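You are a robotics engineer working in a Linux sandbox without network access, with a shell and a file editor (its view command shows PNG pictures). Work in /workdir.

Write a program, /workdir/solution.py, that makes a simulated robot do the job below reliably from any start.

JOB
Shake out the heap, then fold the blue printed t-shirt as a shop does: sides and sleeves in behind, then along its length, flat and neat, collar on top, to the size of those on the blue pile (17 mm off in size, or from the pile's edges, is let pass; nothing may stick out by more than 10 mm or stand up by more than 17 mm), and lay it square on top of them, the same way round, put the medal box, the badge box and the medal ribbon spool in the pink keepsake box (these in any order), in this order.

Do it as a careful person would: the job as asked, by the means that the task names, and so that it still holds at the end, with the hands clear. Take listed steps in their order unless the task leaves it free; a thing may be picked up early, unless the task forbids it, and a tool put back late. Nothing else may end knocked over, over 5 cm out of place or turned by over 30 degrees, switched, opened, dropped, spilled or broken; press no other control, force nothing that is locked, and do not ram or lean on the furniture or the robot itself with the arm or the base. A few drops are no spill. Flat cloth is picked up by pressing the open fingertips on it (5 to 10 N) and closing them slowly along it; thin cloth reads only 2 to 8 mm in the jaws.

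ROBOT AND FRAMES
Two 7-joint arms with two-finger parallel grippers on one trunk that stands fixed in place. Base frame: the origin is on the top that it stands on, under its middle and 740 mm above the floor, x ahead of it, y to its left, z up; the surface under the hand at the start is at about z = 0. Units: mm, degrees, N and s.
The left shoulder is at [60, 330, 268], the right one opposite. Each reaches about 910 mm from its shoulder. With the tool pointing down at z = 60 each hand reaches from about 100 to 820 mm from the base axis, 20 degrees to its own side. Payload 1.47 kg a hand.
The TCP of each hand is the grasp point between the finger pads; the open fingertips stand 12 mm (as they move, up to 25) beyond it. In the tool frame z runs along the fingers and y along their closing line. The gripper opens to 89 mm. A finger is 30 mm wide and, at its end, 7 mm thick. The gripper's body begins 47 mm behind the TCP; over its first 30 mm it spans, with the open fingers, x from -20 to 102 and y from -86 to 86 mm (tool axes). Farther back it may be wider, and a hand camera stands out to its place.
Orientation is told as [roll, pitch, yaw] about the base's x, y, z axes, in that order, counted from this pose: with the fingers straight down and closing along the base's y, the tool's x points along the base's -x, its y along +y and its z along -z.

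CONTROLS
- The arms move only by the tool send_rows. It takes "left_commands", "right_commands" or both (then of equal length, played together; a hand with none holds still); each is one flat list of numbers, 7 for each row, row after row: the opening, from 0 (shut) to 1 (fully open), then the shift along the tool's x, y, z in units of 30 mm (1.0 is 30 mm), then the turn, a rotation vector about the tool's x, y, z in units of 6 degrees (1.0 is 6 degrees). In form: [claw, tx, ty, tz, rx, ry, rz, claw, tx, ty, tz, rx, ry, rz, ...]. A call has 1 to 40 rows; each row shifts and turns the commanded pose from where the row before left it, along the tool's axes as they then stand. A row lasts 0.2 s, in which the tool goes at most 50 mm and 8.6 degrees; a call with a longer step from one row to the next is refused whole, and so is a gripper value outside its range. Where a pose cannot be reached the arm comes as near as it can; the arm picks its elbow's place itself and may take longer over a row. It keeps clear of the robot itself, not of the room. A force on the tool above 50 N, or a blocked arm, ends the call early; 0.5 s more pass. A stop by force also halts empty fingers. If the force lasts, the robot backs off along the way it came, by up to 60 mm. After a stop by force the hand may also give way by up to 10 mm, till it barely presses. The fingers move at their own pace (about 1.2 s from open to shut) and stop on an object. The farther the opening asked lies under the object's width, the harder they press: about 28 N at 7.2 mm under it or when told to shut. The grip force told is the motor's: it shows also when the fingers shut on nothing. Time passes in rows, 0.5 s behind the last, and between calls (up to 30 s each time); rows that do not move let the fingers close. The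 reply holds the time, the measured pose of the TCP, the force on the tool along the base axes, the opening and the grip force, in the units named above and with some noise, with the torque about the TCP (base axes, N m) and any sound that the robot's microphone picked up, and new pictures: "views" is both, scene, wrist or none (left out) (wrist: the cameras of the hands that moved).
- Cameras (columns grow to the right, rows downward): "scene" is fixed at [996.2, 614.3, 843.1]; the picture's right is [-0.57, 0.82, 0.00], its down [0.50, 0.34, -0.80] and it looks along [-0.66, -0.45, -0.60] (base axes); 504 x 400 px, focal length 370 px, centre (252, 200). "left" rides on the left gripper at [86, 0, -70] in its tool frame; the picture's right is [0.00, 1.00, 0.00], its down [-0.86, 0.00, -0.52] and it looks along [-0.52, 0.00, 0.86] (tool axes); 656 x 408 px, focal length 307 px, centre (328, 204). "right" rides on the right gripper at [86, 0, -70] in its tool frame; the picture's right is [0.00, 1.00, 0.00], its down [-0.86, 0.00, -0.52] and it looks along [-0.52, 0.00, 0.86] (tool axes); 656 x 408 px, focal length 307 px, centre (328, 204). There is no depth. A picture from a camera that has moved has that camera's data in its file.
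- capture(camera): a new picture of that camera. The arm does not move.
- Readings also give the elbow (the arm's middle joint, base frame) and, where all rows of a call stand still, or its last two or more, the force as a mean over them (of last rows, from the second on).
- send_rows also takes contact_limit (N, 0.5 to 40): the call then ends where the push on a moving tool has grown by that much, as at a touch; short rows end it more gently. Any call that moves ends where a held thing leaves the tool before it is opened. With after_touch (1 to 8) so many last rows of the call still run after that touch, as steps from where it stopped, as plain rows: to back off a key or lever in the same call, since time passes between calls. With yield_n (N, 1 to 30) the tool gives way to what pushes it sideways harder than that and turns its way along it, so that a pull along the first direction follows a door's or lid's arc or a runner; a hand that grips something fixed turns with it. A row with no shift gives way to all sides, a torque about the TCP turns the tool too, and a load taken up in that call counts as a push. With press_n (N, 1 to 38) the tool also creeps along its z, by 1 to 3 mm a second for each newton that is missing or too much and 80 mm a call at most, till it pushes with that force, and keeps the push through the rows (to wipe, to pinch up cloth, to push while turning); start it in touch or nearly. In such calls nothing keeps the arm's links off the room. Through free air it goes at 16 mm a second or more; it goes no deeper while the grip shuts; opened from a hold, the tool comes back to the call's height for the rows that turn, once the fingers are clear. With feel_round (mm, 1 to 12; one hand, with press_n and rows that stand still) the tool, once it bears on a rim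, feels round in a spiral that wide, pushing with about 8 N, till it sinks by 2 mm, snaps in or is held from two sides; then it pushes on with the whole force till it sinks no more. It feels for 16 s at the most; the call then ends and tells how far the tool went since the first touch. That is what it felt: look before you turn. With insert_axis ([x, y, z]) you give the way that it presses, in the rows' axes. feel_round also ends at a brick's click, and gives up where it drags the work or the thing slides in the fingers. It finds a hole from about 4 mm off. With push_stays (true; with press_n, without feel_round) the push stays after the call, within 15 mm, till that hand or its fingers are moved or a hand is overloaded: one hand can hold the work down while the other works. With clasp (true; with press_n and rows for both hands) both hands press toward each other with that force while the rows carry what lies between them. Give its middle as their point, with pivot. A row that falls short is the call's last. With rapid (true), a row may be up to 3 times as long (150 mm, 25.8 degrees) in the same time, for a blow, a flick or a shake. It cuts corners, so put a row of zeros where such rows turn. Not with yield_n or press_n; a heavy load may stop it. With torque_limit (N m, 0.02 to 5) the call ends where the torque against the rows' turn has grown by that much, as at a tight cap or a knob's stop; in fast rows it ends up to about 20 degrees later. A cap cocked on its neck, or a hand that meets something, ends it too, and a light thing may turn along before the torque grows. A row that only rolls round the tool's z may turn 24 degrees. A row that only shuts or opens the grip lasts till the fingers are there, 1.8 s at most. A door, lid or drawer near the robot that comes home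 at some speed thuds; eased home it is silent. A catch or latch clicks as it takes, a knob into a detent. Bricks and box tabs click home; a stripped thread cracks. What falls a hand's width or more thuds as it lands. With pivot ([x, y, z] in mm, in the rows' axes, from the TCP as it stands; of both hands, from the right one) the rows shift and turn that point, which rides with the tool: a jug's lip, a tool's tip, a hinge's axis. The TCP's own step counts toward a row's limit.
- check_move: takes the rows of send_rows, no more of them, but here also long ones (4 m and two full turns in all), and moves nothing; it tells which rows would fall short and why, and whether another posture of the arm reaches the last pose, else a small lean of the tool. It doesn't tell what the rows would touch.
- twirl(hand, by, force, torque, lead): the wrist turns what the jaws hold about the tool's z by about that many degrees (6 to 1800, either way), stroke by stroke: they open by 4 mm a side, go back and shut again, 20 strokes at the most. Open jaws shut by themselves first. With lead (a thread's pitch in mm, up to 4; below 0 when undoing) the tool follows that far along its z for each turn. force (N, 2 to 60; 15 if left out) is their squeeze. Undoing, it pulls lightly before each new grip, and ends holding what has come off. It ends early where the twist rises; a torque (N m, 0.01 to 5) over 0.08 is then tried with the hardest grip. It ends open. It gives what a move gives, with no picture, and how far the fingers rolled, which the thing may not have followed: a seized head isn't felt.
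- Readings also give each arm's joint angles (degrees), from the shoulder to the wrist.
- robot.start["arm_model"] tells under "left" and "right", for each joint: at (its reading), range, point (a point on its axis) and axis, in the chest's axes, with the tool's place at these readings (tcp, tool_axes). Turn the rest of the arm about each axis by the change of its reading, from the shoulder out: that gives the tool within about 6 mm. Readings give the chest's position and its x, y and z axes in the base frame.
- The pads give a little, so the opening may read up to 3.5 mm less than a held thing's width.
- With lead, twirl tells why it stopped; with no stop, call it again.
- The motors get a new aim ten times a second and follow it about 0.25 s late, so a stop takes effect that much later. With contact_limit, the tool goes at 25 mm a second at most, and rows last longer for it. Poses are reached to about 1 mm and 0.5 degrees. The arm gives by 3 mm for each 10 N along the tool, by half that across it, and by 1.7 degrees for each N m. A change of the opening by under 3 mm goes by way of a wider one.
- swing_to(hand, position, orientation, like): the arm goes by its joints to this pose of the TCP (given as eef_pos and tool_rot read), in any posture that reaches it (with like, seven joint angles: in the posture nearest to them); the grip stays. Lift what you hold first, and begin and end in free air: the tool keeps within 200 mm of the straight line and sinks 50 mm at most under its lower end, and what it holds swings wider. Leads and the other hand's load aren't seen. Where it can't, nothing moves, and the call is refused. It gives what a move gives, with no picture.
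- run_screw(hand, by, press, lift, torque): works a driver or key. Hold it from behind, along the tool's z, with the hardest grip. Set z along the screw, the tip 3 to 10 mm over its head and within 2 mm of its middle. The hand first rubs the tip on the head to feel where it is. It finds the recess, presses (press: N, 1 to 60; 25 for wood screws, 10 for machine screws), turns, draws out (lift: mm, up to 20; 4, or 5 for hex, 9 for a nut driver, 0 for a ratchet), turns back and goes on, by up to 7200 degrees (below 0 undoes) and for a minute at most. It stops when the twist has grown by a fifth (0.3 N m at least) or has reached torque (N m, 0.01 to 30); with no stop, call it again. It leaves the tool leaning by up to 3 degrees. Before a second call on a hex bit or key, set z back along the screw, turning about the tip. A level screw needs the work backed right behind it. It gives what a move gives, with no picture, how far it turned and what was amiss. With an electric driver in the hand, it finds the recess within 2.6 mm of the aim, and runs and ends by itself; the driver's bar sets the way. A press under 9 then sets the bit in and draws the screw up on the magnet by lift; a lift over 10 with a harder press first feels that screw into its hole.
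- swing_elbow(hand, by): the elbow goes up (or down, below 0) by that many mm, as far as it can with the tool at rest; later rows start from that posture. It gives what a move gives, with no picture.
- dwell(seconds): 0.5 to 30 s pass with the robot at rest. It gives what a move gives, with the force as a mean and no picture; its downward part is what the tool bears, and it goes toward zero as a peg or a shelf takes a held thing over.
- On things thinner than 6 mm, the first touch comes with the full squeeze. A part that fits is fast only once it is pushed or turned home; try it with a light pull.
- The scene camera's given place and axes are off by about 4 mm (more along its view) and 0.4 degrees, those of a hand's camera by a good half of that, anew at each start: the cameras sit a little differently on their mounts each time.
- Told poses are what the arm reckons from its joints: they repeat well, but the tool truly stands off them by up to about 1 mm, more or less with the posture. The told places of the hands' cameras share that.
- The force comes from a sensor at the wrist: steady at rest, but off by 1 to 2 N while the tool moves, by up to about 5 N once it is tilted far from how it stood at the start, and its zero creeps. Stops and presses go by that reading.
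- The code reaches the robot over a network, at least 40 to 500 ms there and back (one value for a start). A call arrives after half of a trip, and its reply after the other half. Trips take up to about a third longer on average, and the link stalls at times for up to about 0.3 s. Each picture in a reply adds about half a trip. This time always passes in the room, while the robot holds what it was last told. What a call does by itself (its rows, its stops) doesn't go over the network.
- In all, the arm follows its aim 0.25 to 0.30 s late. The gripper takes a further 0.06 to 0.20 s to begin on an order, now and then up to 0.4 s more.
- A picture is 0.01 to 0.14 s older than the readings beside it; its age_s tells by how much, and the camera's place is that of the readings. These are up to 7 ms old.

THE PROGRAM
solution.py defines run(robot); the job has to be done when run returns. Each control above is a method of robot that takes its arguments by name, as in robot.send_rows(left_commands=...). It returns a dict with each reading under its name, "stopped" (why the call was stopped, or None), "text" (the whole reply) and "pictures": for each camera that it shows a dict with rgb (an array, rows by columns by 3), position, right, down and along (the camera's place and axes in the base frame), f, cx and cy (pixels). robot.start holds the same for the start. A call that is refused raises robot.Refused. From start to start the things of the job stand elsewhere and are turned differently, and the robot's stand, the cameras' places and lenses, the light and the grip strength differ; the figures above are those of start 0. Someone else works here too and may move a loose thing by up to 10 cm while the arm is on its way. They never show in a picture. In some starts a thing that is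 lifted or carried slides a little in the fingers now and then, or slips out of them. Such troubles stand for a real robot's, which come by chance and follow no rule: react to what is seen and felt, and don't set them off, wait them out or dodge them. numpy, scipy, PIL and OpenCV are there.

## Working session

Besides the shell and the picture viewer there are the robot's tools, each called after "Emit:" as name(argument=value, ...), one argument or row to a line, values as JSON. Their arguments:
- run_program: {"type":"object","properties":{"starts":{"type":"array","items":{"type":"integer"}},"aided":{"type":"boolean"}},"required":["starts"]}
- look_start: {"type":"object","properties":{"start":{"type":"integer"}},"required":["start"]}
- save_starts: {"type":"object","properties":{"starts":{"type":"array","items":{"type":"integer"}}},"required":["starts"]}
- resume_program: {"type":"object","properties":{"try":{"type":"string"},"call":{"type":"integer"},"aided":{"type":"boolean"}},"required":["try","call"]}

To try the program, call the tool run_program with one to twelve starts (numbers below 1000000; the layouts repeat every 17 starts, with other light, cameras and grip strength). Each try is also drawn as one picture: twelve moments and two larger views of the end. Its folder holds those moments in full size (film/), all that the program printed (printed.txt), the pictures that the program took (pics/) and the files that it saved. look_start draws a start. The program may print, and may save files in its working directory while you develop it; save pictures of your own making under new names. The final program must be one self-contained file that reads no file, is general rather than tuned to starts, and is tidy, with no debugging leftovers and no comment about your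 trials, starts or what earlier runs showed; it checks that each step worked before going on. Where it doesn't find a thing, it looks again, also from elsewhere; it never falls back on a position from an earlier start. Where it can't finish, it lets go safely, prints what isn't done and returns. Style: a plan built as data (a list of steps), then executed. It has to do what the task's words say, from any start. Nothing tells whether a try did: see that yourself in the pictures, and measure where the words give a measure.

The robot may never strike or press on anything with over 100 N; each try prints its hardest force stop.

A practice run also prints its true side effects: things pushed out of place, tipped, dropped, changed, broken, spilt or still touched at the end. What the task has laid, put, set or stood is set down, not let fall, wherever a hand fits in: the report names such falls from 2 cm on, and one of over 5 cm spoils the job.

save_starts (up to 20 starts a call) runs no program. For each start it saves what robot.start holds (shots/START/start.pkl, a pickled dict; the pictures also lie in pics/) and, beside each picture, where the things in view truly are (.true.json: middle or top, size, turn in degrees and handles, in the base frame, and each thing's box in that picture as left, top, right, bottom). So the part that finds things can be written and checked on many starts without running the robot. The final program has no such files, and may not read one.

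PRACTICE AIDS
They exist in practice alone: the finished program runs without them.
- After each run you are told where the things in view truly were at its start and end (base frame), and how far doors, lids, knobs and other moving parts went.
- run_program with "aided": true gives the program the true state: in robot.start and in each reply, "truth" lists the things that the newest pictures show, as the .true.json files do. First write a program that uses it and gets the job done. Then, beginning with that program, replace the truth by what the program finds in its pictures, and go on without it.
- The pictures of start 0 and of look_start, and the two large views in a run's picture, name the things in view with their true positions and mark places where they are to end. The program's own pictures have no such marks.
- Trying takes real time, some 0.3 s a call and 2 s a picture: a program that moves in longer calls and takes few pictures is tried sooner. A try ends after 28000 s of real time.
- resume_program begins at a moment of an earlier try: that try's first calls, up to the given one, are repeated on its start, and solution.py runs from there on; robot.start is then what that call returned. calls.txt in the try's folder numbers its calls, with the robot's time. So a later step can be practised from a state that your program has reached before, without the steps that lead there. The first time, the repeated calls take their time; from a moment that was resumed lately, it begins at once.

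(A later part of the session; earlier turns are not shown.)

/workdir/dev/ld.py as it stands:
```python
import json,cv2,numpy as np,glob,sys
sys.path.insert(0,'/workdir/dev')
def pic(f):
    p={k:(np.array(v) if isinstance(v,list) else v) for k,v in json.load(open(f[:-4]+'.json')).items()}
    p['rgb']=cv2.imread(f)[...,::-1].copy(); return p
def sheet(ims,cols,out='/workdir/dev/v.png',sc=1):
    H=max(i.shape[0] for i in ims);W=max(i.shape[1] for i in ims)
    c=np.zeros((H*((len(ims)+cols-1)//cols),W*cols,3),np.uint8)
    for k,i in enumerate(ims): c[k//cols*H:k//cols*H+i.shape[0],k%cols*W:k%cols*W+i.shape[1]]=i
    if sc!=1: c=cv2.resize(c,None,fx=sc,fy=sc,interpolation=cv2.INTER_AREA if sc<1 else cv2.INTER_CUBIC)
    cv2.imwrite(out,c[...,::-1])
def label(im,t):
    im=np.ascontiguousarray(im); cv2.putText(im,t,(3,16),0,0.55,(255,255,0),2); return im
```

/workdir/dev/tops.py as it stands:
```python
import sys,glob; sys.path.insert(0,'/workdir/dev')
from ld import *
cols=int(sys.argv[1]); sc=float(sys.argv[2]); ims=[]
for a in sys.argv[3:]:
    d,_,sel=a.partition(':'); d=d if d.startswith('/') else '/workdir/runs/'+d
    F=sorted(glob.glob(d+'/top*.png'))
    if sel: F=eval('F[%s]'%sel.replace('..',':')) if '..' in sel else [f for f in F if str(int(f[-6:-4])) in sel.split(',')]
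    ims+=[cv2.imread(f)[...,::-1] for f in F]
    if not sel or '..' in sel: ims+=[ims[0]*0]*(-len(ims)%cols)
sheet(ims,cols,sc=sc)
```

```bash
cd /workdir; for r in 011_start4 012_start3; do echo "== $r"; cut -c1-210 runs/$r/log.txt | grep -v "check .* every row\|^    \|^  File"; done; python3 dev/tops.py 6 0.9 011_start4 012_start3
```

```text
== 011_start4
Wed Dec 23 15:15:56 2026
  #1 survey:633 t192 w1173 |l [460,401,451] F[0,0,0] g88.4 e-43 |r [460,-230,452] F[0,1,0] g88.8 e-21 
  #2 find_board:680 t194 w1178 |r [420,-188,403] F[0,0,0] g88.8 e-50 
  #3 look:670 t196 w1182 |l [400,230,472] F[0,0,0] g88.4 e-51 |r [400,-70,472] F[0,0,0] g88.8 e2 
LOOK 1 call 3 area 135964 own [[599,274,2],[606,-24,2],[284,-56,1],[321,290,3]] neck [201,111,2] top 36.0 open 0.89
LIE [(742, -90), (508, -84), (452, -98)] [181,118] down beyond 51 neck [[53,-4],[-46,2]] hem 436 ext [[191,157],[208,186],[157,147],[155,151],[152,156]]
PINCH draw_aside l [310,-67] z7 spin -0 lean 18 own [184,130] r [588,-19] z2 spin -0 lean 0 own [134,408]
  #5 pinch:823 t200 w1194 |l [302,-68,31] F[0,0,1] g35.2 e154 |r [587,-18,27] F[0,1,3] g34.8 e273 
  #6 pinch:829 t207 w1286 |l [302,-67,46] F[0,0,0] g4.4 e147 |r [587,-19,43] F[0,0,0] g4.4 e268 
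  #7 draw_aside:1059 t209 w1322 |l [302,-217,35] F[0,0,0] g4.4 e181 |r [586,-169,36] F[0,0,0] g4.4 e250 
  #8 let_go:839 t212 w1346 |l [301,-239,115] F[0,0,0] g34.4 e169 |r [586,-190,117] F[0,0,0] g35.2 e213 
  #9 look:670 t215 w1351 |l [399,230,472] F[0,0,0] g88.4 e-57 |r [399,-70,473] F[0,0,0] g88.8 e-10 
LOOK 2 call 9 area 141968 own [[608,116,4],[604,-190,2],[278,-223,1],[321,188,13]] neck [206,-30,2] top 33.0 open 0.92
LIE [(868, -90), (527, -98), (218, 57)] [183,-44] down beyond 70 neck [[42,-4],[-65,8]] hem 434 ext [[195,169],[200,235],[155,155],[157,156],[156,158]]
PINCH draw_aside r [329,167] z7 spin -0 lean 18 own [-212,145] l [592,93] z2 spin -0 lean 0 own [-140,408]
  #11 pinch:823 t219 w1362 |l [592,92,27] F[0,0,2] g35.2 e252 |r [320,167,30] F[0,0,0] g34.8 e208 
  #12 pinch:829 t225 w1429 |l [591,93,42] F[0,0,0] g4.8 e246 |r [320,167,46] F[0,0,0] g3.6 e203 
  #13 draw_aside:1059 t227 w1455 |l [592,229,36] F[0,0,0] g4.8 e242 |r [320,302,36] F[0,0,0] g3.6 e199 
  #14 let_go:839 t229 w1465 |l [592,251,116] F[0,0,0] g34.4 e207 |r [320,325,115] F[0,0,0] g35.2 e183 
  #15 look:670 t232 w1469 |l [399,230,472] F[0,0,0] g88.8 e-68 |r [399,-70,473] F[0,0,0] g88.8 e-11 
LOOK 3 call 15 area 141368 own [[604,244,2],[624,-51,2],[287,-144,6],[321,315,3]] neck [219,97,2] top 26.0 open 0.93
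LIE [(913, -88), (514, -96), (246, -106)] [191,80] down beyond 104 neck [[39,4],[-65,16]] hem 429 ext [[186,163],[225,242],[157,151],[155,157],[152,152]]
PINCH hang_from l [597,223] z2 spin -89 lean 0 own [-133,409] r [602,-43] z2 spin -89 lean 0 own [133,408]
  #17 pinch:823 t236 w1477 |l [597,223,28] F[0,0,3] g34.8 e246 |r [601,-42,27] F[0,1,1] g35.2 e284 
  #18 pinch:829 t242 w1513 |l [596,223,76] F[0,0,0] g4.4 e224 |r [601,-42,77] F[0,0,0] g4.0 e270 
  #19 spread:911 t245 w1527 |l [470,180,474] F[0,0,-1] g4.4 e104 |r [470,-78,475] F[0,0,0] g4.0 e150 
  #20 spread:917 t247 w1534 |l [469,179,475] F[0,0,0] g4.4 e103 |r [470,-78,475] F[0,0,0] g4.0 e150 
  #21 spread:920 t253 w1565 |l [608,230,38] F[0,0,0] g4.0 e248 |r [609,-30,40] F[0,0,0] g4.0 e289 
  #22 let_go:839 t256 w1586 |l [653,230,118] F[0,0,0] g34.8 e251 |r [652,-30,120] F[0,0,0] g35.2 e293 
  #23 look:670 t259 w1592 |l [398,230,472] F[0,0,0] g88.8 e-62 |r [400,-70,474] F[0,0,0] g88.8 e-14 
LOOK 4 call 23 area 137180 own [[635,258,2],[632,-28,2],[330,-53,1],[325,268,1]] neck [222,95,2] top 39.0 open 0.9
LIE [(686, -88), (452, -81), (421, -95)] [202,93] down beyond 0 neck [[54,1],[-50,3]] hem 429 ext [[175,170],[200,190],[161,159],[158,160],[154,158]]
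PINCH draw_aside l [381,-91] z7 spin 1 lean 18 own [187,175] r [612,-34] z2 spin 1 lean 0 own [135,408]
  #25 pinch:823 t264 w1614 |l [372,-91,30] F[0,0,1] g34.8 e187 |r [611,-33,28] F[0,0,1] g34.8 e294 
  #26 pinch:829 t266 w1652 |l [372,-91,46] F[0,0,0] g4.4 e181 |r [610,-33,43] F[0,0,0] g3.2 e289 
  #27 draw_aside:1059 t269 w1682 |l [376,-229,43] F[0,0,0] g4.4 e204 |r [614,-172,36] F[0,0,0] g3.2 e274 
  #28 let_go:839 t271 w1709 |l [376,-251,123] F[0,0,0] g34.4 e192 |r [615,-194,118] F[0,0,0] g34.8 e239 
  #29 look:670 t275 w1718 |l [399,231,472] F[0,0,0] g88.8 e-69 |r [399,-70,473] F[0,0,0] g88.8 e-27 
LOOK 5 call 29 area 146784 own [[630,123,5],[635,-177,2],[342,-208,1],[305,191,9]] neck [226,-54,2] top 27.0 open 0.96
LIE [(928, -86), (496, -94), (421, -78)] [211,-61] down beyond 0 neck [[51,-6],[-56,-3]] hem 433 ext [[180,179],[205,250],[165,162],[164,158],[153,157]]
PINCH draw_aside r [314,173] z7 spin 3 lean 18 own [-229,115] l [611,99] z2 spin 3 lean 0 own [-139,408]
  #31 pinch:823 t279 w1730 |l [611,99,27] F[0,0,2] g35.2 e271 |r [304,172,31] F[0,0,0] g35.2 e231 
  #32 pinch:829 t285 w1805 |l [610,99,42] F[0,0,0] g4.8 e266 |r [304,172,47] F[0,0,0] g3.6 e226 
  #33 draw_aside:1059 t287 w1833 |l [602,239,35] F[0,0,0] g4.8 e252 |r [298,311,36] F[0,0,0] g3.6 e211 
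  #34 let_go:839 t289 w1851 |l [602,262,116] F[0,0,0] g34.8 e216 |r [296,334,116] F[0,0,0] g34.8 e192 
  #35 look:670 t292 w1857 |l [400,231,471] F[0,0,0] g88.8 e-78 |r [400,-70,473] F[0,0,0] g88.8 e-27 
LOOK 6 call 35 area 149968 own [[624,249,2],[637,-46,2],[309,-146,4],[293,324,7]] neck [216,94,2] top 19.0 open 0.98
LIE [(825, -88), (539, -94), (447, -81)] [201,87] down beyond 136 neck [[49,-5],[-55,-1]] hem 434 ext [[188,186],[236,240],[162,166],[160,162],[155,154]]
PINCH hang_from l [605,231] z2 spin -88 lean 0 own [-131,408] r [614,-35] z2 spin -88 lean 0 own [136,409]
  #37 pinch:823 t297 w1871 |l [605,231,27] F[-1,-1,3] g34.8 e255 |r [614,-35,28] F[0,0,0] g34.8 e306 
  #38 pinch:829 t303 w1959 |l [604,232,76] F[0,0,0] g3.6 e235 |r [614,-35,78] F[0,0,0] g4.4 e291 
  #39 spread:911 t305 w1987 |l [469,180,474] F[0,0,0] g3.6 e104 |r [470,-80,476] F[0,0,0] g4.4 e155 
  #40 spread:917 t308 w2016 |l [470,180,473] F[0,0,-1] g3.6 e104 |r [470,-79,475] F[0,0,0] g4.4 e154 
  #41 spread:920 t314 w2092 |l [609,232,38] F[0,0,0] g3.6 e253 |r [609,-30,41] F[0,0,0] g4.4 e303 
  #42 let_go:839 t317 w2115 |l [653,231,117] F[0,0,0] g34.8 e254 |r [653,-30,120] F[0,0,0] g34.4 e305 
Traceback (most recent call last):
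<run_path>.Trouble: the shirt would not lie flat

END t 316.6 wall 2115
== 012_start3
Wed Dec 23 15:54:38 2026
  #1 survey:633 t127 w755 |l [459,401,452] F[0,0,0] g88.9 e-44 |r [460,-229,454] F[0,-1,0] g88.9 e-36 
  #2 find_board:680 t130 w759 |r [496,-175,403] F[0,-1,0] g88.9 e0 
  #3 look:670 t132 w763 |l [400,230,472] F[0,0,0] g88.9 e-55 |r [400,-69,474] F[0,-1,0] g88.9 e-21 
LOOK 1 call 3 area 119332 own [[262,-18,9],[245,260,14],[492,323,1],[502,-61,14]] neck [589,94,2] top 27.0 open 0.8
LIE [(429, 86), (346, 100), (262, 25)] [587,100] down beyond 19 neck [[44,-11],[-54,-6]] hem 382 ext [[164,146],[224,177],[153,153],[153,162],[153,8]]
PINCH hang_from l [545,216] z2 spin 84 lean 0 own [112,50] r [521,-10] z2 spin 84 lean 0 own [-114,58]
  #5 pinch:823 t137 w785 |l [546,215,28] F[0,0,0] g35.3 e220 |r [521,-9,28] F[0,0,0] g34.9 e258 
  #6 pinch:829 t143 w854 |l [546,215,77] F[0,0,-1] g4.0 e193 |r [521,-9,77] F[0,1,0] g2.9 e239 
  #7 spread:911 t146 w876 |l [470,160,476] F[0,0,0] g4.0 e109 |r [470,-59,476] F[0,0,0] g2.9 e159 
  #8 spread:917 t148 w898 |l [470,160,475] F[0,0,0] g4.0 e111 |r [470,-59,476] F[0,0,0] g2.9 e160 
  #9 spread:920 t153 w951 |l [612,211,40] F[0,0,0] g4.0 e254 |r [610,-10,40] F[0,0,0] g2.9 e300 
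  #10 let_go:839 t155 w966 |l [655,211,120] F[0,0,0] g34.9 e255 |r [653,-10,120] F[0,0,0] g35.3 e303 
  #11 look:670 t158 w972 |l [402,230,472] F[0,0,0] g88.6 e-60 |r [399,-70,474] F[0,0,0] g88.9 e-16 
LOOK 2 call 11 area 129172 own [[247,-57,13],[247,242,11],[567,319,1],[519,-56,19]] neck [636,101,2] top 29.0 open 0.87
LIE [(654, 90), (388, -178), (383, 0)] [670,98] down beyond 0 neck [[57,26],[-44,24]] hem 432 ext [[168,139],[223,187],[155,153],[157,155],[156,160]]
PINCH draw_aside l [263,-43] z7 spin 0 lean 18 own [-138,408] r [542,-66] z2 spin 0 lean 0 own [-163,130]
  #13 pinch:823 t163 w991 |l [259,-45,30] F[0,0,0] g34.9 e149 |r [542,-66,28] F[0,0,1] g35.3 e256 
  #14 pinch:829 t169 w1057 |l [258,-45,47] F[0,0,0] g2.9 e135 |r [542,-65,45] F[0,0,0] g4.3 e248 
  #15 draw_aside:1059 t171 w1079 |l [260,-206,37] F[0,0,1] g2.9 e194 |r [543,-228,46] F[0,0,0] g4.3 e217 
  #16 let_go:839 t173 w1098 |l [260,-225,67] F[0,0,0] g34.6 e188 |r [542,-246,90] F[0,1,0] g34.6 e188  !! left hand out of reach, approached as far as the arm can: row 5 (row 5: the arm would meet the other arm
opening the shirt out: a pose was out of reach
  #17 put_down:849 t174 w1104 |l [260,-225,72] F[0,0,0] g34.6 e187 |r [543,-247,132] F[0,1,0] g34.6 e166  !! left hand out of reach, approached as far as the arm can: row 1 (row 1: the arm would meet the other 
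laying the shirt down: a pose was out of reach
  #18 look:670 t175 w1107 |l [260,-224,80] F[0,0,0] g34.6 e186 |r [542,-246,154] F[0,0,0] g34.6 e158  !! left hand out of reach, approached as far as the arm can: row 1 (row 1: the arm would meet the other arm;
opening the shirt out: a pose was out of reach
  #19 put_down:849 t177 w1109 |l [260,-225,86] F[0,0,0] g34.6 e185 |r [543,-246,164] F[0,0,0] g34.6 e152  !! left hand out of reach, approached as far as the arm can: row 1 (row 1: the arm would meet the other 
laying the shirt down: a pose was out of reach
  #20 look:670 t178 w1112 |l [260,-225,90] F[0,0,0] g34.6 e184 |r [543,-247,170] F[0,0,0] g34.6 e151  !! left hand out of reach, approached as far as the arm can: row 1 (row 1: the arm would meet the other arm;
opening the shirt out: a pose was out of reach
  #21 put_down:849 t179 w1113 |l [260,-225,91] F[0,0,0] g34.6 e183 |r [543,-247,172] F[0,0,0] g34.6 e151  !! left hand out of reach, approached as far as the arm can: row 1 (row 1: the arm would meet the other 
laying the shirt down: a pose was out of reach
  #22 look:670 t180 w1117 |l [260,-225,94] F[0,0,0] g34.6 e183 |r [543,-247,174] F[0,0,0] g34.6 e150  !! left hand out of reach, approached as far as the arm can: row 1 (row 1: the arm would meet the other arm;
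opening the shirt out: a pose was out of reach
  #23 put_down:849 t181 w1118 |l [260,-225,93] F[0,0,0] g34.6 e183 |r [543,-247,174] F[0,0,0] g34.6 e150  !! left hand out of reach, approached as far as the arm can: row 1 (row 1: the arm would meet the other 
laying the shirt down: a pose was out of reach
  #24 look:670 t182 w1121 |l [260,-225,93] F[0,0,0] g34.6 e183 |r [543,-247,175] F[0,1,0] g34.6 e150  !! left hand out of reach, approached as far as the arm can: row 1 (row 1: the arm would meet the other arm;
opening the shirt out: a pose was out of reach
  #25 put_down:849 t183 w1122 |l [260,-225,93] F[0,0,0] g34.6 e183 |r [543,-247,175] F[0,1,0] g34.6 e150  !! left hand out of reach, approached as far as the arm can: row 1 (row 1: the arm would meet the other 
laying the shirt down: a pose was out of reach
Traceback (most recent call last):
<run_path>.Trouble: the shirt would not lie flat

END t 183.1 wall 1122
```

```bash
cd /workdir && wc -l src/* && cat build.sh && cat src/a_rig.py
```

```text
  274 src/a_rig.py
  142 src/b_see.py
  167 src/c_shirt.py
  213 src/d_job.py
  308 src/e_open.py
   80 src/f_fold.py
  106 src/z_dev.py
 1290 total
#!/bin/sh
cd /workdir
cat src/a_rig.py src/b_see.py src/c_shirt.py src/d_job.py $(ls src/e_*.py src/f_*.py 2>/dev/null) src/z_dev.py "$@" > solution.py
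python3 -m py_compile solution.py
"""Shake out a t-shirt, fold it and lay it on the pile, then put three keepsakes in their box.

Places on the table are complex numbers, x + iy in mm of the base frame. Directions are complex numbers of length 1.
"""
from collections import namedtuple
from itertools import permutations

import cv2
import numpy as np
from scipy import ndimage as ndi
from scipy.optimize import least_squares
from scipy.spatial import cKDTree
from scipy.spatial.transform import Rotation


class Trouble(Exception):
    """A move or a step did not come out as meant."""


def turn(degrees):
    return np.exp(1j * np.radians(degrees))


def heading(z):
    return np.angle(z, deg=True)


def unit(z):
    return z / (np.abs(z) + 1e-9)


def wrap(angle, period=360.0):
    return (angle + period / 2) % period - period / 2


def xy(z):
    return np.stack([np.real(z), np.imag(z)], -1)


def xyz(z, height):
    return np.stack(np.broadcast_arrays(np.real(z), np.imag(z), height), -1).astype(float)


# ---------------------------------------------------------------- arms

HANDS = ("left", "right")
SIDE = {"left": 1, "right": -1}
OTHER = {"left": "right", "right": "left"}
SHOULDER = {"left": 60 + 330j, "right": 60 - 330j}
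SHOULDER_Z = 268.0
FINGER = 25.0                   # from the TCP to the tips of nearly shut fingers
STROKE = 89.0
WRIST_BACK, WRIST_IN, UPPER_ARM, FOREARM = 247.0, 76.0, 297.0, 351.0
NEAREST, FARTHEST = 262.0, 615.0
WRIST_TURN = 160.0
DOWN = np.diag([-1.0, 1.0, -1.0])

Pace = namedtuple("Pace", "mm degrees")
SLOW, STEADY, BRISK, SHAKE = Pace(20, 8), Pace(45, 8), Pace(80, 17), Pace(148, 24)


class Pose(namedtuple("Pose", "at z spin lean gap")):
    """Fingertips at (at, z), the camera on side `spin`, the fingers leaning by `lean` degrees, `gap` mm apart."""

    def axes(self):
        tilt = Rotation.from_rotvec(np.radians([np.imag(self.lean), -np.real(self.lean), 0]))
        return (tilt * Rotation.from_euler("z", 180 + self.spin, degrees=True)).as_matrix() @ DOWN

    def tcp(self):
        return xyz(self.at, self.z) - FINGER * self.axes()[:, 2]

    def but(self, **changes):
        return self._replace(**changes)

    def toward(self, goal, share):
        return Pose(*(a + (b - a) * share for a, b in zip(self, goal)))


def wrist_place(at, z, lean):
    back, tilt = WRIST_BACK + FINGER, np.radians(np.abs(lean))
    return at - back * np.sin(tilt) * unit(lean), z + back * np.cos(tilt)


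def overreach(hand, at, z, lean):
    """By how many mm the wrist would be too far from its shoulder or too near to it."""
    wrist, height = wrist_place(at, z, lean)
    arm, tilt = wrist - SHOULDER[hand], np.radians(np.abs(lean))
    along = np.real(arm * np.conj(unit(lean))) * np.sin(tilt) - (height - SHOULDER_Z) * np.cos(tilt)
    across = np.sqrt(np.maximum(np.abs(arm) ** 2 + (height - SHOULDER_Z) ** 2 - along ** 2, 0))
    return np.maximum(0, np.maximum(np.hypot(along, across - WRIST_IN) - FARTHEST, NEAREST - np.abs(arm)))


def twist(hand, at, spin):
    return abs(spin - heading(at - SHOULDER[hand]))


def reach(hand, at, z, spin=0.0, gap=0.0, lean=0j):
    """The pose at this place that leans no more, beyond `lean`, than the arm's length asks for."""
    extra = np.concatenate([-np.arange(45.0), np.arange(80.0) * unit(at - SHOULDER[hand])])
    return Pose(at, z, spin, lean + extra[np.argmin(10 * overreach(hand, at, z, lean + extra) + np.abs(extra))], gap)


def moved(hand, pose, by=0j, up=0.0):
    return reach(hand, pose.at + by, pose.z + up, pose.spin, pose.gap, pose.lean)


def stances(hand, at, z, closing, gap, slack=0, pitch=0.0):
    """(cost, pose) for the ways to stand with both fingertips level, closing within `slack` degrees of `closing`."""
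    pitches = np.arange(-40.0, 41.0, 2.0)
    found = []
    for off in range(-slack, slack + 1, 15):
        for spin in wrap(heading(closing) + 90 + off, 180) + np.array([-180, 0, 180]):
            costs = 10 * overreach(hand, at, z, pitches * turn(spin)) + np.abs(pitches - pitch)
            k = np.argmin(costs)
            if costs[k] < 60 and twist(hand, at, spin) < WRIST_TURN:
                found.append((costs[k] + 0.7 * abs(off) + 0.02 * abs(spin), Pose(at, z, spin, pitches[k] * turn(spin), gap)))
    return sorted(found, key=lambda way: way[0])


def hull(hand, pose):
    """Centres and radii of balls that cover an arm."""
    R, tcp, shoulder = pose.axes(), pose.tcp(), xyz(SHOULDER[hand], SHOULDER_Z)
    head = tcp - WRIST_BACK * R[:, 2]
    inward = np.cross(np.cross(R[:, 2], shoulder - head), R[:, 2])
    wrist = head + WRIST_IN * inward / np.linalg.norm(inward)
    span = np.linalg.norm(wrist - shoulder)
    way = (wrist - shoulder) / span
    up = np.cross(np.cross(way, (0, 0, 1)), way)
    along = (UPPER_ARM ** 2 - FOREARM ** 2 + span ** 2) / (2 * span)
    elbow = shoulder + along * way + np.sqrt(max(0, UPPER_ARM ** 2 - along ** 2)) * up / np.linalg.norm(up)
    half = 40 + 0.18 * pose.gap
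    rods = [(tcp + R @ (0, -pose.gap / 2, 10), tcp + R @ (0, pose.gap / 2, 10), 18, 2),
            (tcp + R @ (0, -half, -55), tcp + R @ (0, half, -55), 32, 4),
            (tcp + R @ (30, 0, -70), tcp + R @ (78, 0, -70), 32, 3),
            (tcp + R @ (0, 0, -100), tcp + R @ (0, 0, -160), 46, 3),
            (tcp + R @ (0, 0, -190), head, 54, 3), (head, wrist, 48, 3), (wrist, elbow, 32, 12)]
    return (np.vstack([np.linspace(a, b, count) for a, b, _, count in rods]),
            np.concatenate([[radius] * count for _, _, radius, count in rods]))


def clearance(poses):
    (a, ra), (b, rb) = (hull(hand, poses[hand]) for hand in HANDS)
    return (np.linalg.norm(a[:, None] - b, axis=2) - ra[:, None] - rb).min()


class Arms:
    """Moves the hands through legs. A leg maps a hand to its pose at the leg's end; "rows" gives its least rows."""

    def __init__(self, robot):
        self.robot = robot
        self.reply = robot.start
        self.now = {}
        for hand in HANDS:
            self.now[hand] = self.measured(hand, -170.0 * SIDE[hand], min(STROKE, self.width(hand)))

    def width(self, hand):
        return self.reply[hand + "_gripper_width"]

    def force(self, hand):
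        return np.array(self.reply[hand + "_wrist_force"])

    def measured(self, hand, spin_near, gap):
        R = Rotation.from_euler("xyz", self.reply[hand + "_tool_rot"], degrees=True).as_matrix() @ DOWN
        tip = np.array(self.reply[hand + "_eef_pos"]) + FINGER * R[:, 2]
        lean = np.degrees(np.arccos(min(1.0, -R[2, 2]))) * unit(complex(R[0, 2], R[1, 2]))
        spun = Pose(0j, 0.0, 0.0, lean, 0.0).axes().T @ R
        spin = spin_near + wrap(-heading(complex(spun[0, 0], spun[1, 0])) - spin_near)
        return Pose(complex(*tip[:2]), tip[2], spin, lean, gap)

    def tracks(self, legs, pace):
        tracks = {hand: [self.now[hand]] for hand in HANDS if any(hand in leg for leg in legs)}
        for leg in legs:
            spans = {hand: (track[-1], leg.get(hand, track[-1])) for hand, track in tracks.items()}
            step, rows = leg.get("pace", pace), leg.get("rows", 1)
            for a, b in spans.values():
                rows = max(rows, np.linalg.norm(a.tcp() - b.tcp()) / step.mm,
                           1.03 * np.hypot(a.spin - b.spin, abs(a.lean - b.lean)) / step.degrees)
            rows = int(np.ceil(rows - 1e-6))
            for hand, (a, b) in spans.items():
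                tracks[hand] += [a.toward(b, k / rows) for k in range(1, rows + 1)]
        return tracks

    @staticmethod
    def commands(tracks):
        out = {}
        for hand, track in tracks.items():
            rows = []
            for a, b in zip(track, track[1:]):
                R = a.axes()
                rows += [np.clip(b.gap / STROKE, 0, 1), *(R.T @ (b.tcp() - a.tcp()) / 30),
                         *(Rotation.from_matrix(R.T @ b.axes()).as_rotvec(degrees=True) / 6)]
            out[hand + "_commands"] = [float(v) for v in rows]
        return out

    def apart(self, legs, margin=0.0):
        """Whether the arms keep clear of each other along these legs."""
        tracks = self.tracks([{**leg, "pace": Pace(35, 15)} for leg in legs], None)
        least = min(margin, clearance(self.now) - 2)
        return all(clearance({**self.now, **dict(zip(tracks, poses))}) > least for poses in zip(*tracks.values()))

    def can(self, legs):
        """Whether these legs can be played to their end."""
        if not self.apart(legs, 10.0):
            return False
        tracks = self.tracks([{**leg, "pace": Pace(140, 40), "rows": 1} for leg in legs], None)
        try:
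            return "every row is in reach" in self.robot.check_move(**self.commands({h: t[:41] for h, t in tracks.items()}))["text"]
        except self.robot.Refused:
            return False

    def route(self, goal):
        """Legs through free air to the goal: low hands first go up, and the arms keep apart."""
        def raised(z):
            return {hand: moved(hand, self.now[hand], up=max(0.0, z - self.now[hand].z)) for hand in goal}

        def via(place, hands=HANDS):
            return [{hand: reach(hand, place(self.now[hand].at, pose.at, SIDE[hand]), max(pose.z, 150.0), pose.spin, pose.gap)
                     for hand, pose in goal.items() if hand in hands}]

        def wider(poses):
            return [{hand: moved(hand, poses[hand], 70j * SIDE[hand]) for hand in goal}]

        def out(z):
            return [{hand: moved(hand, pose, 1j * (60 + 200 * SIDE[hand] - pose.at.imag)) for hand, pose in raised(z).items()}]

        low = any(self.now[hand].z < 130 for hand in goal)
        start = [raised(150.0)] * low
        beside = via(lambda a, b, side: complex(b.real, 60 + 230 * side))
        detours = [start, start + wider(raised(150.0)), start + wider(goal), start + wider(raised(150.0)) + wider(goal),
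                   start + via(lambda a, b, side: complex(a.real, b.imag)), start + via(lambda a, b, side: complex(b.real, a.imag)),
                   [raised(85.0)] * low + out(85.0), [raised(85.0)] * low + out(85.0) + beside]
        detours += [start + [{hand: goal[hand]}] for hand in goal]
        for margin in (10.0, 0.0):
            for detour in detours:
                if self.apart(detour + [goal], margin):
                    return detour + [goal]
        return start + [goal]

    def move(self, *legs, pace=STEADY, views=None, **options):
        """Plays the legs. Returns whether a contact_limit ended them; any other early end is a Trouble."""
        if not self.apart(legs):
            raise Trouble("the arms would meet")
        tracks = self.tracks(legs, pace)
        count = len(next(iter(tracks.values()))) - 1
        if any(leg.get("pace", pace).mm > 50 for leg in legs):
            options["rapid"] = True
        for first in range(0, count, 40):
            part = {hand: track[first:first + 41] for hand, track in tracks.items()}
            if views and first + 40 >= count:
                options["views"] = views
            try:
                self.reply = self.robot.send_rows(**self.commands(part), **options)
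            except self.robot.Refused as refusal:
                raise Trouble(f"a move was refused: {refusal}")
            stopped = self.reply["stopped"] or ("out of reach" in self.reply["text"] and "a pose was out of reach")
            for hand, track in part.items():
                self.now[hand] = track[-1]
                here = self.reply[hand + "_eef_pos"]
                if stopped or np.linalg.norm(track[-1].tcp() - here) > 25:
                    last = min(track[:0:-1], key=lambda pose: np.linalg.norm(pose.tcp() - here))
                    self.now[hand] = self.measured(hand, last.spin, last.gap)
            if stopped:
                if "contact_limit" in options and "change" in stopped:
                    return True
                raise Trouble(stopped)
        return False

    def shifted(self, hands, by=0j, up=0.0, **changes):
        return {hand: self.now[hand].but(at=self.now[hand].at + by, z=self.now[hand].z + up, **changes) for hand in hands}

    def pictures(self):
        return [{key: np.asarray(value) for key, value in picture.items()}
                for name, picture in self.reply["pictures"].items() if name in HANDS]
```

```bash
cd /workdir && cat src/b_see.py src/c_shirt.py
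```

```text
# ---------------------------------------------------------------- seeing

ORIGIN, CELL, CELLS = 0 - 520j, 2.0, (370, 600)
GRID = ORIGIN + CELL * (np.arange(CELLS[0])[:, None] + 1j * np.arange(CELLS[1]))
FINGER_SHADE = np.array([[.38, .15], [.33, .37], [.45, .68], [1.0, .68], [.83, .52], [.74, .47], [.50, .14]])


def project(picture, points):
    offset = points - picture["position"]
    depth = np.maximum(offset @ picture["along"], 1e-6)
    return (picture["cx"] + picture["f"] * (offset @ picture["right"]) / depth
            + 1j * (picture["cy"] + picture["f"] * (offset @ picture["down"]) / depth))


def ground(picture, pixel, height):
    """Where the ray through a pixel meets the level plane at this height."""
    u, v = (np.real(pixel) - picture["cx"]) / picture["f"], (np.imag(pixel) - picture["cy"]) / picture["f"]
    ray = [picture["along"][k] + u * picture["right"][k] + v * picture["down"][k] for k in range(3)]
    return complex(*picture["position"][:2]) + (ray[0] + 1j * ray[1]) * (height - picture["position"][2]) / np.minimum(ray[2], -1e-6)


def pixels(picture):
    rows, columns = picture["rgb"].shape[:2]
    return np.arange(columns) + 0.5 + 1j * (np.arange(rows)[:, None] + 0.5)


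def from_above(picture, image, height):
    pixel = project(picture, xyz(GRID, height)) - (0.5 + 0.5j)
    return cv2.remap(image, pixel.real.astype(np.float32), pixel.imag.astype(np.float32), cv2.INTER_LINEAR)


def cell_of(z):
    index = np.rint((z - ORIGIN) / CELL)
    return np.clip(index.real.astype(int), 0, CELLS[0] - 1), np.clip(index.imag.astype(int), 0, CELLS[1] - 1)


def unshaded(picture):
    """1 where the open fingers leave the view free."""
    free = np.ones(picture["rgb"].shape[:2], np.float32)
    for side in (1, -1):
        cv2.fillPoly(free, [np.int32(FINGER_SHADE * (side, 1) * picture["f"] + (picture["cx"], picture["cy"]))], 0)
    return free


def balanced(picture):
    """The picture with the grey of the table made neutral and of brightness 1."""
    rgb = cv2.GaussianBlur(picture["rgb"].astype(np.float32), (0, 0), 0.7) + 4
    grey = rgb[(rgb.max(2) < 1.3 * rgb.min(2)) & (rgb.min(2) > 60)]
    return rgb / (np.median(grey, axis=0) if len(grey) else np.float32(140))


COLOURS = {
    "shirt": lambda r, g, b: (b > 1.45 * r) & (g > 1.22 * r) & (b > 1.06 * g) & (g - r > 0.33 * (b - r)) & (b > 0.18),
    "navy": lambda r, g, b: (b > 1.3 * g) & (b > 1.2 * r) & (b > 0.15) & (g - r < 0.33 * (b - r)),
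    "yellow": lambda r, g, b: (b < 0.62 * g) & (g > 0.8 * r) & (g > 0.3),
    "pink": lambda r, g, b: (r > 2 * g) & (b > 1.15 * g) & (r > 0.25),
    "wood": lambda r, g, b: (r > 1.12 * g) & (g > 1.14 * b) & (r < 1.8 * g) & (r > 0.4),
    "laden wood": lambda *rgb: COLOURS["wood"](*rgb) | COLOURS["navy"](*rgb) | COLOURS["yellow"](*rgb),
}


def coloured(rgb, colour):
    return COLOURS[colour](*np.moveaxis(rgb, -1, 0))


def blobs(mask, count=3):
    labels, _ = ndi.label(mask)
    sizes = np.bincount(labels.ravel())[1:]
    return [labels == k + 1 for k in np.argsort(-sizes)[:count] if sizes[k] > 25]


class Block(namedtuple("Block", "at way length width foot top")):
    """An upright box; `way` is the direction of its length."""

    def corners(self):
        return self.at + self.way * (np.array([1, 1, -1, -1]) * self.length + np.array([1j, -1j, -1j, 1j]) * self.width) / 2

    def distance(self, z):
        """How far places lie outside its footprint; below 0 inside."""
        own = (z - self.at) / self.way
        a, b = np.abs(np.real(own)) - self.length / 2, np.abs(np.imag(own)) - self.width / 2
        return np.hypot(np.maximum(a, 0), np.maximum(b, 0)) + np.minimum(np.maximum(a, b), 0)


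def fit_block(picture, blob, block, outline=None):
    """The block moved so that its silhouette fits the blob best, and the misfit in mm."""
    ways = turn(np.arange(0, 360, 10))[:, None].conj()
    hull = cv2.convexHull(np.int32(np.argwhere(blob)[:, ::-1]))[:, 0] @ (1, 1j) + (0.5 + 0.5j)
    seen = (hull * ways).real.max(1) + 0.5
    scale = np.linalg.norm(xyz(block.at, block.top) - picture["position"]) / picture["f"]
    own = block.corners() - block.at if outline is None else outline

    def misfit(p):
        corners = block.at + complex(p[0], p[1]) + turn(p[2]) * own
        drawn = project(picture, np.vstack([xyz(corners, block.foot), xyz(corners, block.top)]))
        return scale * ((drawn * ways).real.max(1) - seen)

    best = min((least_squares(misfit, [1, 1, angle], loss="soft_l1", f_scale=2.0, max_nfev=30)
                for angle in range(30, 180 if outline is None else 360, 60)), key=lambda fit: fit.cost)
    return block._replace(at=block.at + complex(*best.x[:2]), way=turn(best.x[2])), np.abs(best.fun).mean()


def within(z, region):
    low, high = region
    return (z.real > low.real) & (z.real < high.real) & (z.imag > low.imag) & (z.imag < high.imag)


def find_block(picture, colour, shapes, region, floor=lambda at: 0.0, tolerance=5.0, outline=None):
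    """The best fitting box of this colour and of one of these (length, width, height) in the region, or None."""
    mask = coloured(balanced(picture), colour) & within(ground(picture, pixels(picture), 20.0), region)
    fits = []
    for blob in blobs(ndi.binary_opening(ndi.binary_fill_holes(ndi.binary_closing(mask, iterations=4)), iterations=2)):
        for rank, (length, width, height) in enumerate(shapes):
            at = ground(picture, pixels(picture)[blob].mean(), height)
            block, misfit = fit_block(picture, blob, Block(at, 1 + 0j, length, width, floor(at), floor(at) + height), outline)
            fits.append((misfit + 2 * (rank > 0), block))
    fits = [fit for fit in fits if fit[0] < tolerance]
    return min(fits, key=lambda fit: fit[0])[1] if fits else None


def find_disc(picture, diameter, height, region, floor):
    """An upright cylinder with a white top that is brighter all round than what lies beside it, or None."""
    rgb = from_above(picture, balanced(picture), height + 4.0)
    white = np.minimum(rgb[..., 0], 1.15 * rgb.min(2))
    radius = diameter / 2 / CELL
    offsets = np.arange(-16, 17)[:, None] + 1j * np.arange(-16, 17)

    def sector(k, inner, outer):
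        part = (np.abs(offsets) >= inner) & (np.abs(offsets) <= outer) & (np.abs(wrap(heading(offsets) - 45 * k)) <= 30)
        return cv2.filter2D(white, -1, np.float32(part / part.sum()))

    inside = np.array([sector(k, 0, radius - 1) for k in range(8)])
    steps = np.array([sector(k, radius - 2.5, radius - 0.5) - sector(k, radius + 0.5, radius + 2.5) for k in range(8)])
    score = (steps.mean(0) - 2 * inside.std(0)) * (inside.min(0) > 0.9) * (steps.min(0) > 0.02) * within(GRID, region)
    if score.max() < 0.1:
        return None
    peak = (score > 0.8 * score.max()) & (np.abs(GRID - GRID.flat[score.argmax()]) < 6)
    at = np.average(GRID[peak], weights=score[peak] - 0.8 * score.max())
    foot = floor(at)
    return Block(ground(picture, project(picture, xyz(at, height + 4.0)), foot + height), 1 + 0j, diameter, diameter, foot, foot + height)


# ---------------------------------------------------------------- the shirt's outline

# The flat shirt as u + iv: u from its middle line, v from the neck down. The half with u >= 0.
SLEEVE_TIP, CUFF_END, ARMPIT, HEM_CORNER = 254 + 122j, 207 + 191j, 158 + 180j, 156 + 430j
HALF_SHIRT = [13j, 30 + 10j, 54 - 2j, 140 + 45j, SLEEVE_TIP, CUFF_END, ARMPIT, HEM_CORNER, 430j]
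MIDDLE, PRINT, LOW_PRINT = 215j, (-70 + 85j, 70 + 235j), (-90 + 195j, 90 + 240j)
RIM_STEP = 6.0


def flat_shirt():
    """Its corners, points all round its rim, their outward normals and a picture of it at 2 mm a cell."""
    corners = np.array(HALF_SHIRT + [-np.conj(z) for z in HALF_SHIRT[-2:0:-1]])
    rim, normals = [], []
    for a, b in zip(corners, np.roll(corners, -1)):
        count = round(abs(b - a) / RIM_STEP)
        rim += [a + (b - a) * (k + 0.5) / count for k in range(count)]
        normals += [-1j * unit(b - a)] * count
    body = cv2.fillPoly(np.zeros((260, 290), np.uint8), [np.int32(xy(corners + 290 + 40j) / 2)], 1)
    return corners, np.array(rim), np.array(normals), ndi.distance_transform_edt(1 - body) * 2


CORNERS, RIM, RIM_NORMALS, OUTSIDE = flat_shirt()
HEM = (np.abs(RIM.real) < 125) & (RIM.imag > 425)


def off_shirt(own):
    """How far places in the shirt's own frame lie outside the flat shirt."""
    return OUTSIDE[np.clip(own.imag / 2 + 20, 0, 259).astype(int), np.clip(own.real / 2 + 145, 0, 289).astype(int)]


class Lie(namedtuple("Lie", "origin way score")):
    """A place and turn of the flat shirt, and how well the outline bears it out."""

    def place(self, own):
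        return self.origin + self.way * own

    def own(self, at):
        return (at - self.origin) / self.way


class Cloth:
    """The shirt as the hand cameras show it from above: its cells, its outline and its print."""

    def __init__(self, pictures, allowed, height=3.0):
        seen = np.array([from_above(p, unshaded(p), height) > 0.99 for p in pictures])
        views = np.array([from_above(p, balanced(p), height) for p in pictures])
        blue = coloured(views, "shirt")
        mask = np.all([ndi.binary_fill_holes(b | ~s) for b, s in zip(blue, seen)], 0) & seen.any(0) & allowed
        pieces = [piece for piece in blobs(ndi.binary_opening(mask)) if (piece & blue.any(0)).sum() > 1500]
        if not pieces:
            raise Trouble("the shirt is not to be seen")
        self.mask = ndi.binary_fill_holes(pieces[0])
        self.rgb = (views * seen[..., None]).sum(0) / np.maximum(seen.sum(0), 1)[..., None]
        self.cells = GRID[self.mask]
        self.area = len(self.cells) * CELL ** 2
        self.printed = GRID[ndi.binary_erosion(self.mask, iterations=5) & (self.rgb[..., 0] > 0.7 * self.rgb[..., 2])
                            & (self.rgb[..., 0] > 0.6)]
        fine = cv2.resize(cv2.GaussianBlur(np.float32(self.mask), (0, 0), 1.0), None, fx=2, fy=2) > 0.5
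        line = max(cv2.findContours(np.uint8(fine), cv2.RETR_EXTERNAL, cv2.CHAIN_APPROX_NONE)[0], key=len)[:, 0]
        line = ndi.gaussian_filter1d(line - 0.5, 1.5, axis=0, mode="wrap") @ (1j, 1) * CELL / 2 + ORIGIN
        self.normals = -1j * unit(ndi.gaussian_filter1d(xy(line), 4, axis=0, order=1, mode="wrap") @ (1, 1j))
        self.normals *= np.sign(np.sum((line - line.mean()) * self.normals.conj()).real)
        self.line = line + 0.5 * self.normals

    def nearest(self, at):
        return self.line[np.argmin(np.abs(self.line - at))]

    def inward(self, at, radius=45.0):
        return unit(self.cells[np.abs(self.cells - self.nearest(at)) < radius].mean() - at)

    def sharpness(self):
        """For each point of the outline: near 1 at a thin tip, 0 on a straight edge, below 0 in a bay."""
        disc = np.float32(np.abs(np.arange(-20, 21)[:, None] + 1j * np.arange(-20, 21)) <= 20)
        return 1 - 2 * cv2.filter2D(np.float32(self.mask), -1, disc / disc.sum())[cell_of(self.line)]

    def lies(self, trusted, count=3):
        """The best ways to lay the flat shirt's rim along the trusted part of the outline."""
        keep = trusted(self.line)
        if keep.sum() < 100:
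            return []
        way = self.normals[keep][::14, None] / RIM_NORMALS[::2]
        origin = self.line[keep][::14, None] - way * RIM[::2]
        way, origin, scores = self.fit(way.ravel(), origin.ravel(), keep, RIM, RIM_NORMALS)
        sample = self.cells[trusted(self.cells)][::9]
        scores -= (off_shirt((sample - origin[:, None]) / way[:, None]) > 7).sum(1) * 9 * CELL ** 2 / 60
        chosen = []
        for k in np.argsort(-scores):
            lie = Lie(origin[k], way[k], scores[k])
            if len(chosen) < count and all(np.abs(lie.place(CORNERS) - other.place(CORNERS)).mean() > 30 for other in chosen):
                chosen.append(lie)
        return chosen

    def follow(self, lie, part):
        """The lie near a known one at which this part of the rim fits best."""
        shifts = (np.arange(-40, 41, 8)[:, None] + 1j * np.arange(-40, 41, 8)).reshape(-1, 1)
        way = lie.way * turn(np.arange(-12, 13, 3)) + 0 * shifts
        origin = lie.place(MIDDLE) + shifts - way * MIDDLE
        way, origin, scores = self.fit(way.ravel(), origin.ravel(), np.s_[:], RIM[part], RIM_NORMALS[part])
        k = np.argmax(scores - 0.3 * np.abs(origin - lie.origin) - 0.3 * np.abs(origin + 430j * way - lie.place(430j)))
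        return Lie(origin[k], way[k], scores[k])

    def fit(self, way, origin, keep, rim, rim_normals):
        """Refines the most promising of these turns and places; the score is the length of rim that lies on the outline."""
        line, normals = self.line[keep], self.normals[keep]
        nearest = cKDTree(xy(line)).query(xy(GRID))[1]

        def agreement(tolerance, every=1):
            placed = way[:, None] * rim[::every] + origin[:, None]
            k = nearest[cell_of(placed)]
            facing = (way[:, None] * rim_normals[::every] * normals[k].conj()).real
            return np.exp(-(np.abs(placed - line[k]) / tolerance) ** 2) * np.clip((facing - 0.6) / 0.3, 0, 1), placed, line[k]

        best = np.argsort(-agreement(10, 2)[0].sum(1))[:500]
        way, origin = way[best], origin[best]
        for tolerance in (14, 12, 10, 8, 7, 7):
            weight, placed, beside = agreement(tolerance)
            pivot = (weight * placed).sum(1) / (weight.sum(1) + 1e-9)
            out = way[:, None] * rim_normals
            slopes = np.stack([out.real, out.imag, (1j * (placed - pivot[:, None]) * out.conj()).real / 100], -1)
            pull = np.einsum("hk,hki,hk->hi", weight, slopes, ((beside - placed) * out.conj()).real)
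            step = np.linalg.solve(np.einsum("hk,hki,hkj->hij", weight, slopes, slopes) + 0.3 * np.eye(3), pull[..., None])[..., 0]
            spin = np.exp(1j * step[:, 2] / 100)
            way, origin = way * spin, (origin - pivot) * spin + pivot + step[:, 0] + 1j * step[:, 1]
        return way, origin, RIM_STEP * agreement(7)[0].sum(1)

    def bare(self, lie):
        """For each point of the rim, whether it lies open on the outline."""
        distance, k = cKDTree(xy(self.line)).query(xy(lie.place(RIM)))
        return (distance < 9) & ((lie.way * RIM_NORMALS * self.normals[k].conj()).real > 0.8)

    def gaps(self, lie):
        """For each point of the rim, how far from it the outline passes."""
        return cKDTree(xy(self.line)).query(xy(lie.place(RIM)))[0]

    def extent(self, lie, side, v, band=8.0):
        """How far the cloth reaches out on one side of the middle line, at `v` from the neck."""
        own = lie.own(self.line)
        return (side * own.real)[np.abs(own.imag - v) < band].max(initial=0)

    def neck(self, lie):
        """The own places of the two ends of the neck's notch, if the outline shows it; else None."""
        own = lie.own(self.line)
        near = own[np.abs(own.imag - 8) < 36]
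        a, middle, b = (near[np.abs(near.real - u) < reach] for u, reach in ((50, 30), (0, 12), (-50, 30)))
        if min(len(a), len(middle), len(b)) == 0:
            return None
        a, b = a[np.argmin(a.imag - 0.1 * a.real)], b[np.argmin(b.imag + 0.1 * b.real)]
        depth = middle.imag.min() - (a.imag + b.imag) / 2
        return (a, b) if (depth > 4 and abs(a - b) > 65) or (self.area > 105000 and middle.imag.min() < 22) else None

    def hem(self, lie):
        """The own v of the end opposite the neck."""
        own = lie.own(self.line)
        return np.median(own.imag[(np.abs(own.real) < 70) & (own.imag > min(MIDDLE.imag, own.imag.max() - 50))])

    def face_up(self, lie):
        own = lie.own(self.printed)
        low = np.abs(own.real[within(own, LOW_PRINT)])
        return (len(low) > 15 and np.percentile(low, 95) < 56) or (within(own, PRINT).sum() > 60 and self.neck(lie) is not None)

    def flaws(self, lie):
        """The own places along the rim where cloth is missing, and those of cloth that lies beyond it."""
        gap = ndi.distance_transform_edt(~self.mask)[cell_of(lie.place(RIM))] * CELL
        own = lie.own(self.line)
        return RIM[gap > 14], own[off_shirt(own) > 14]
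```

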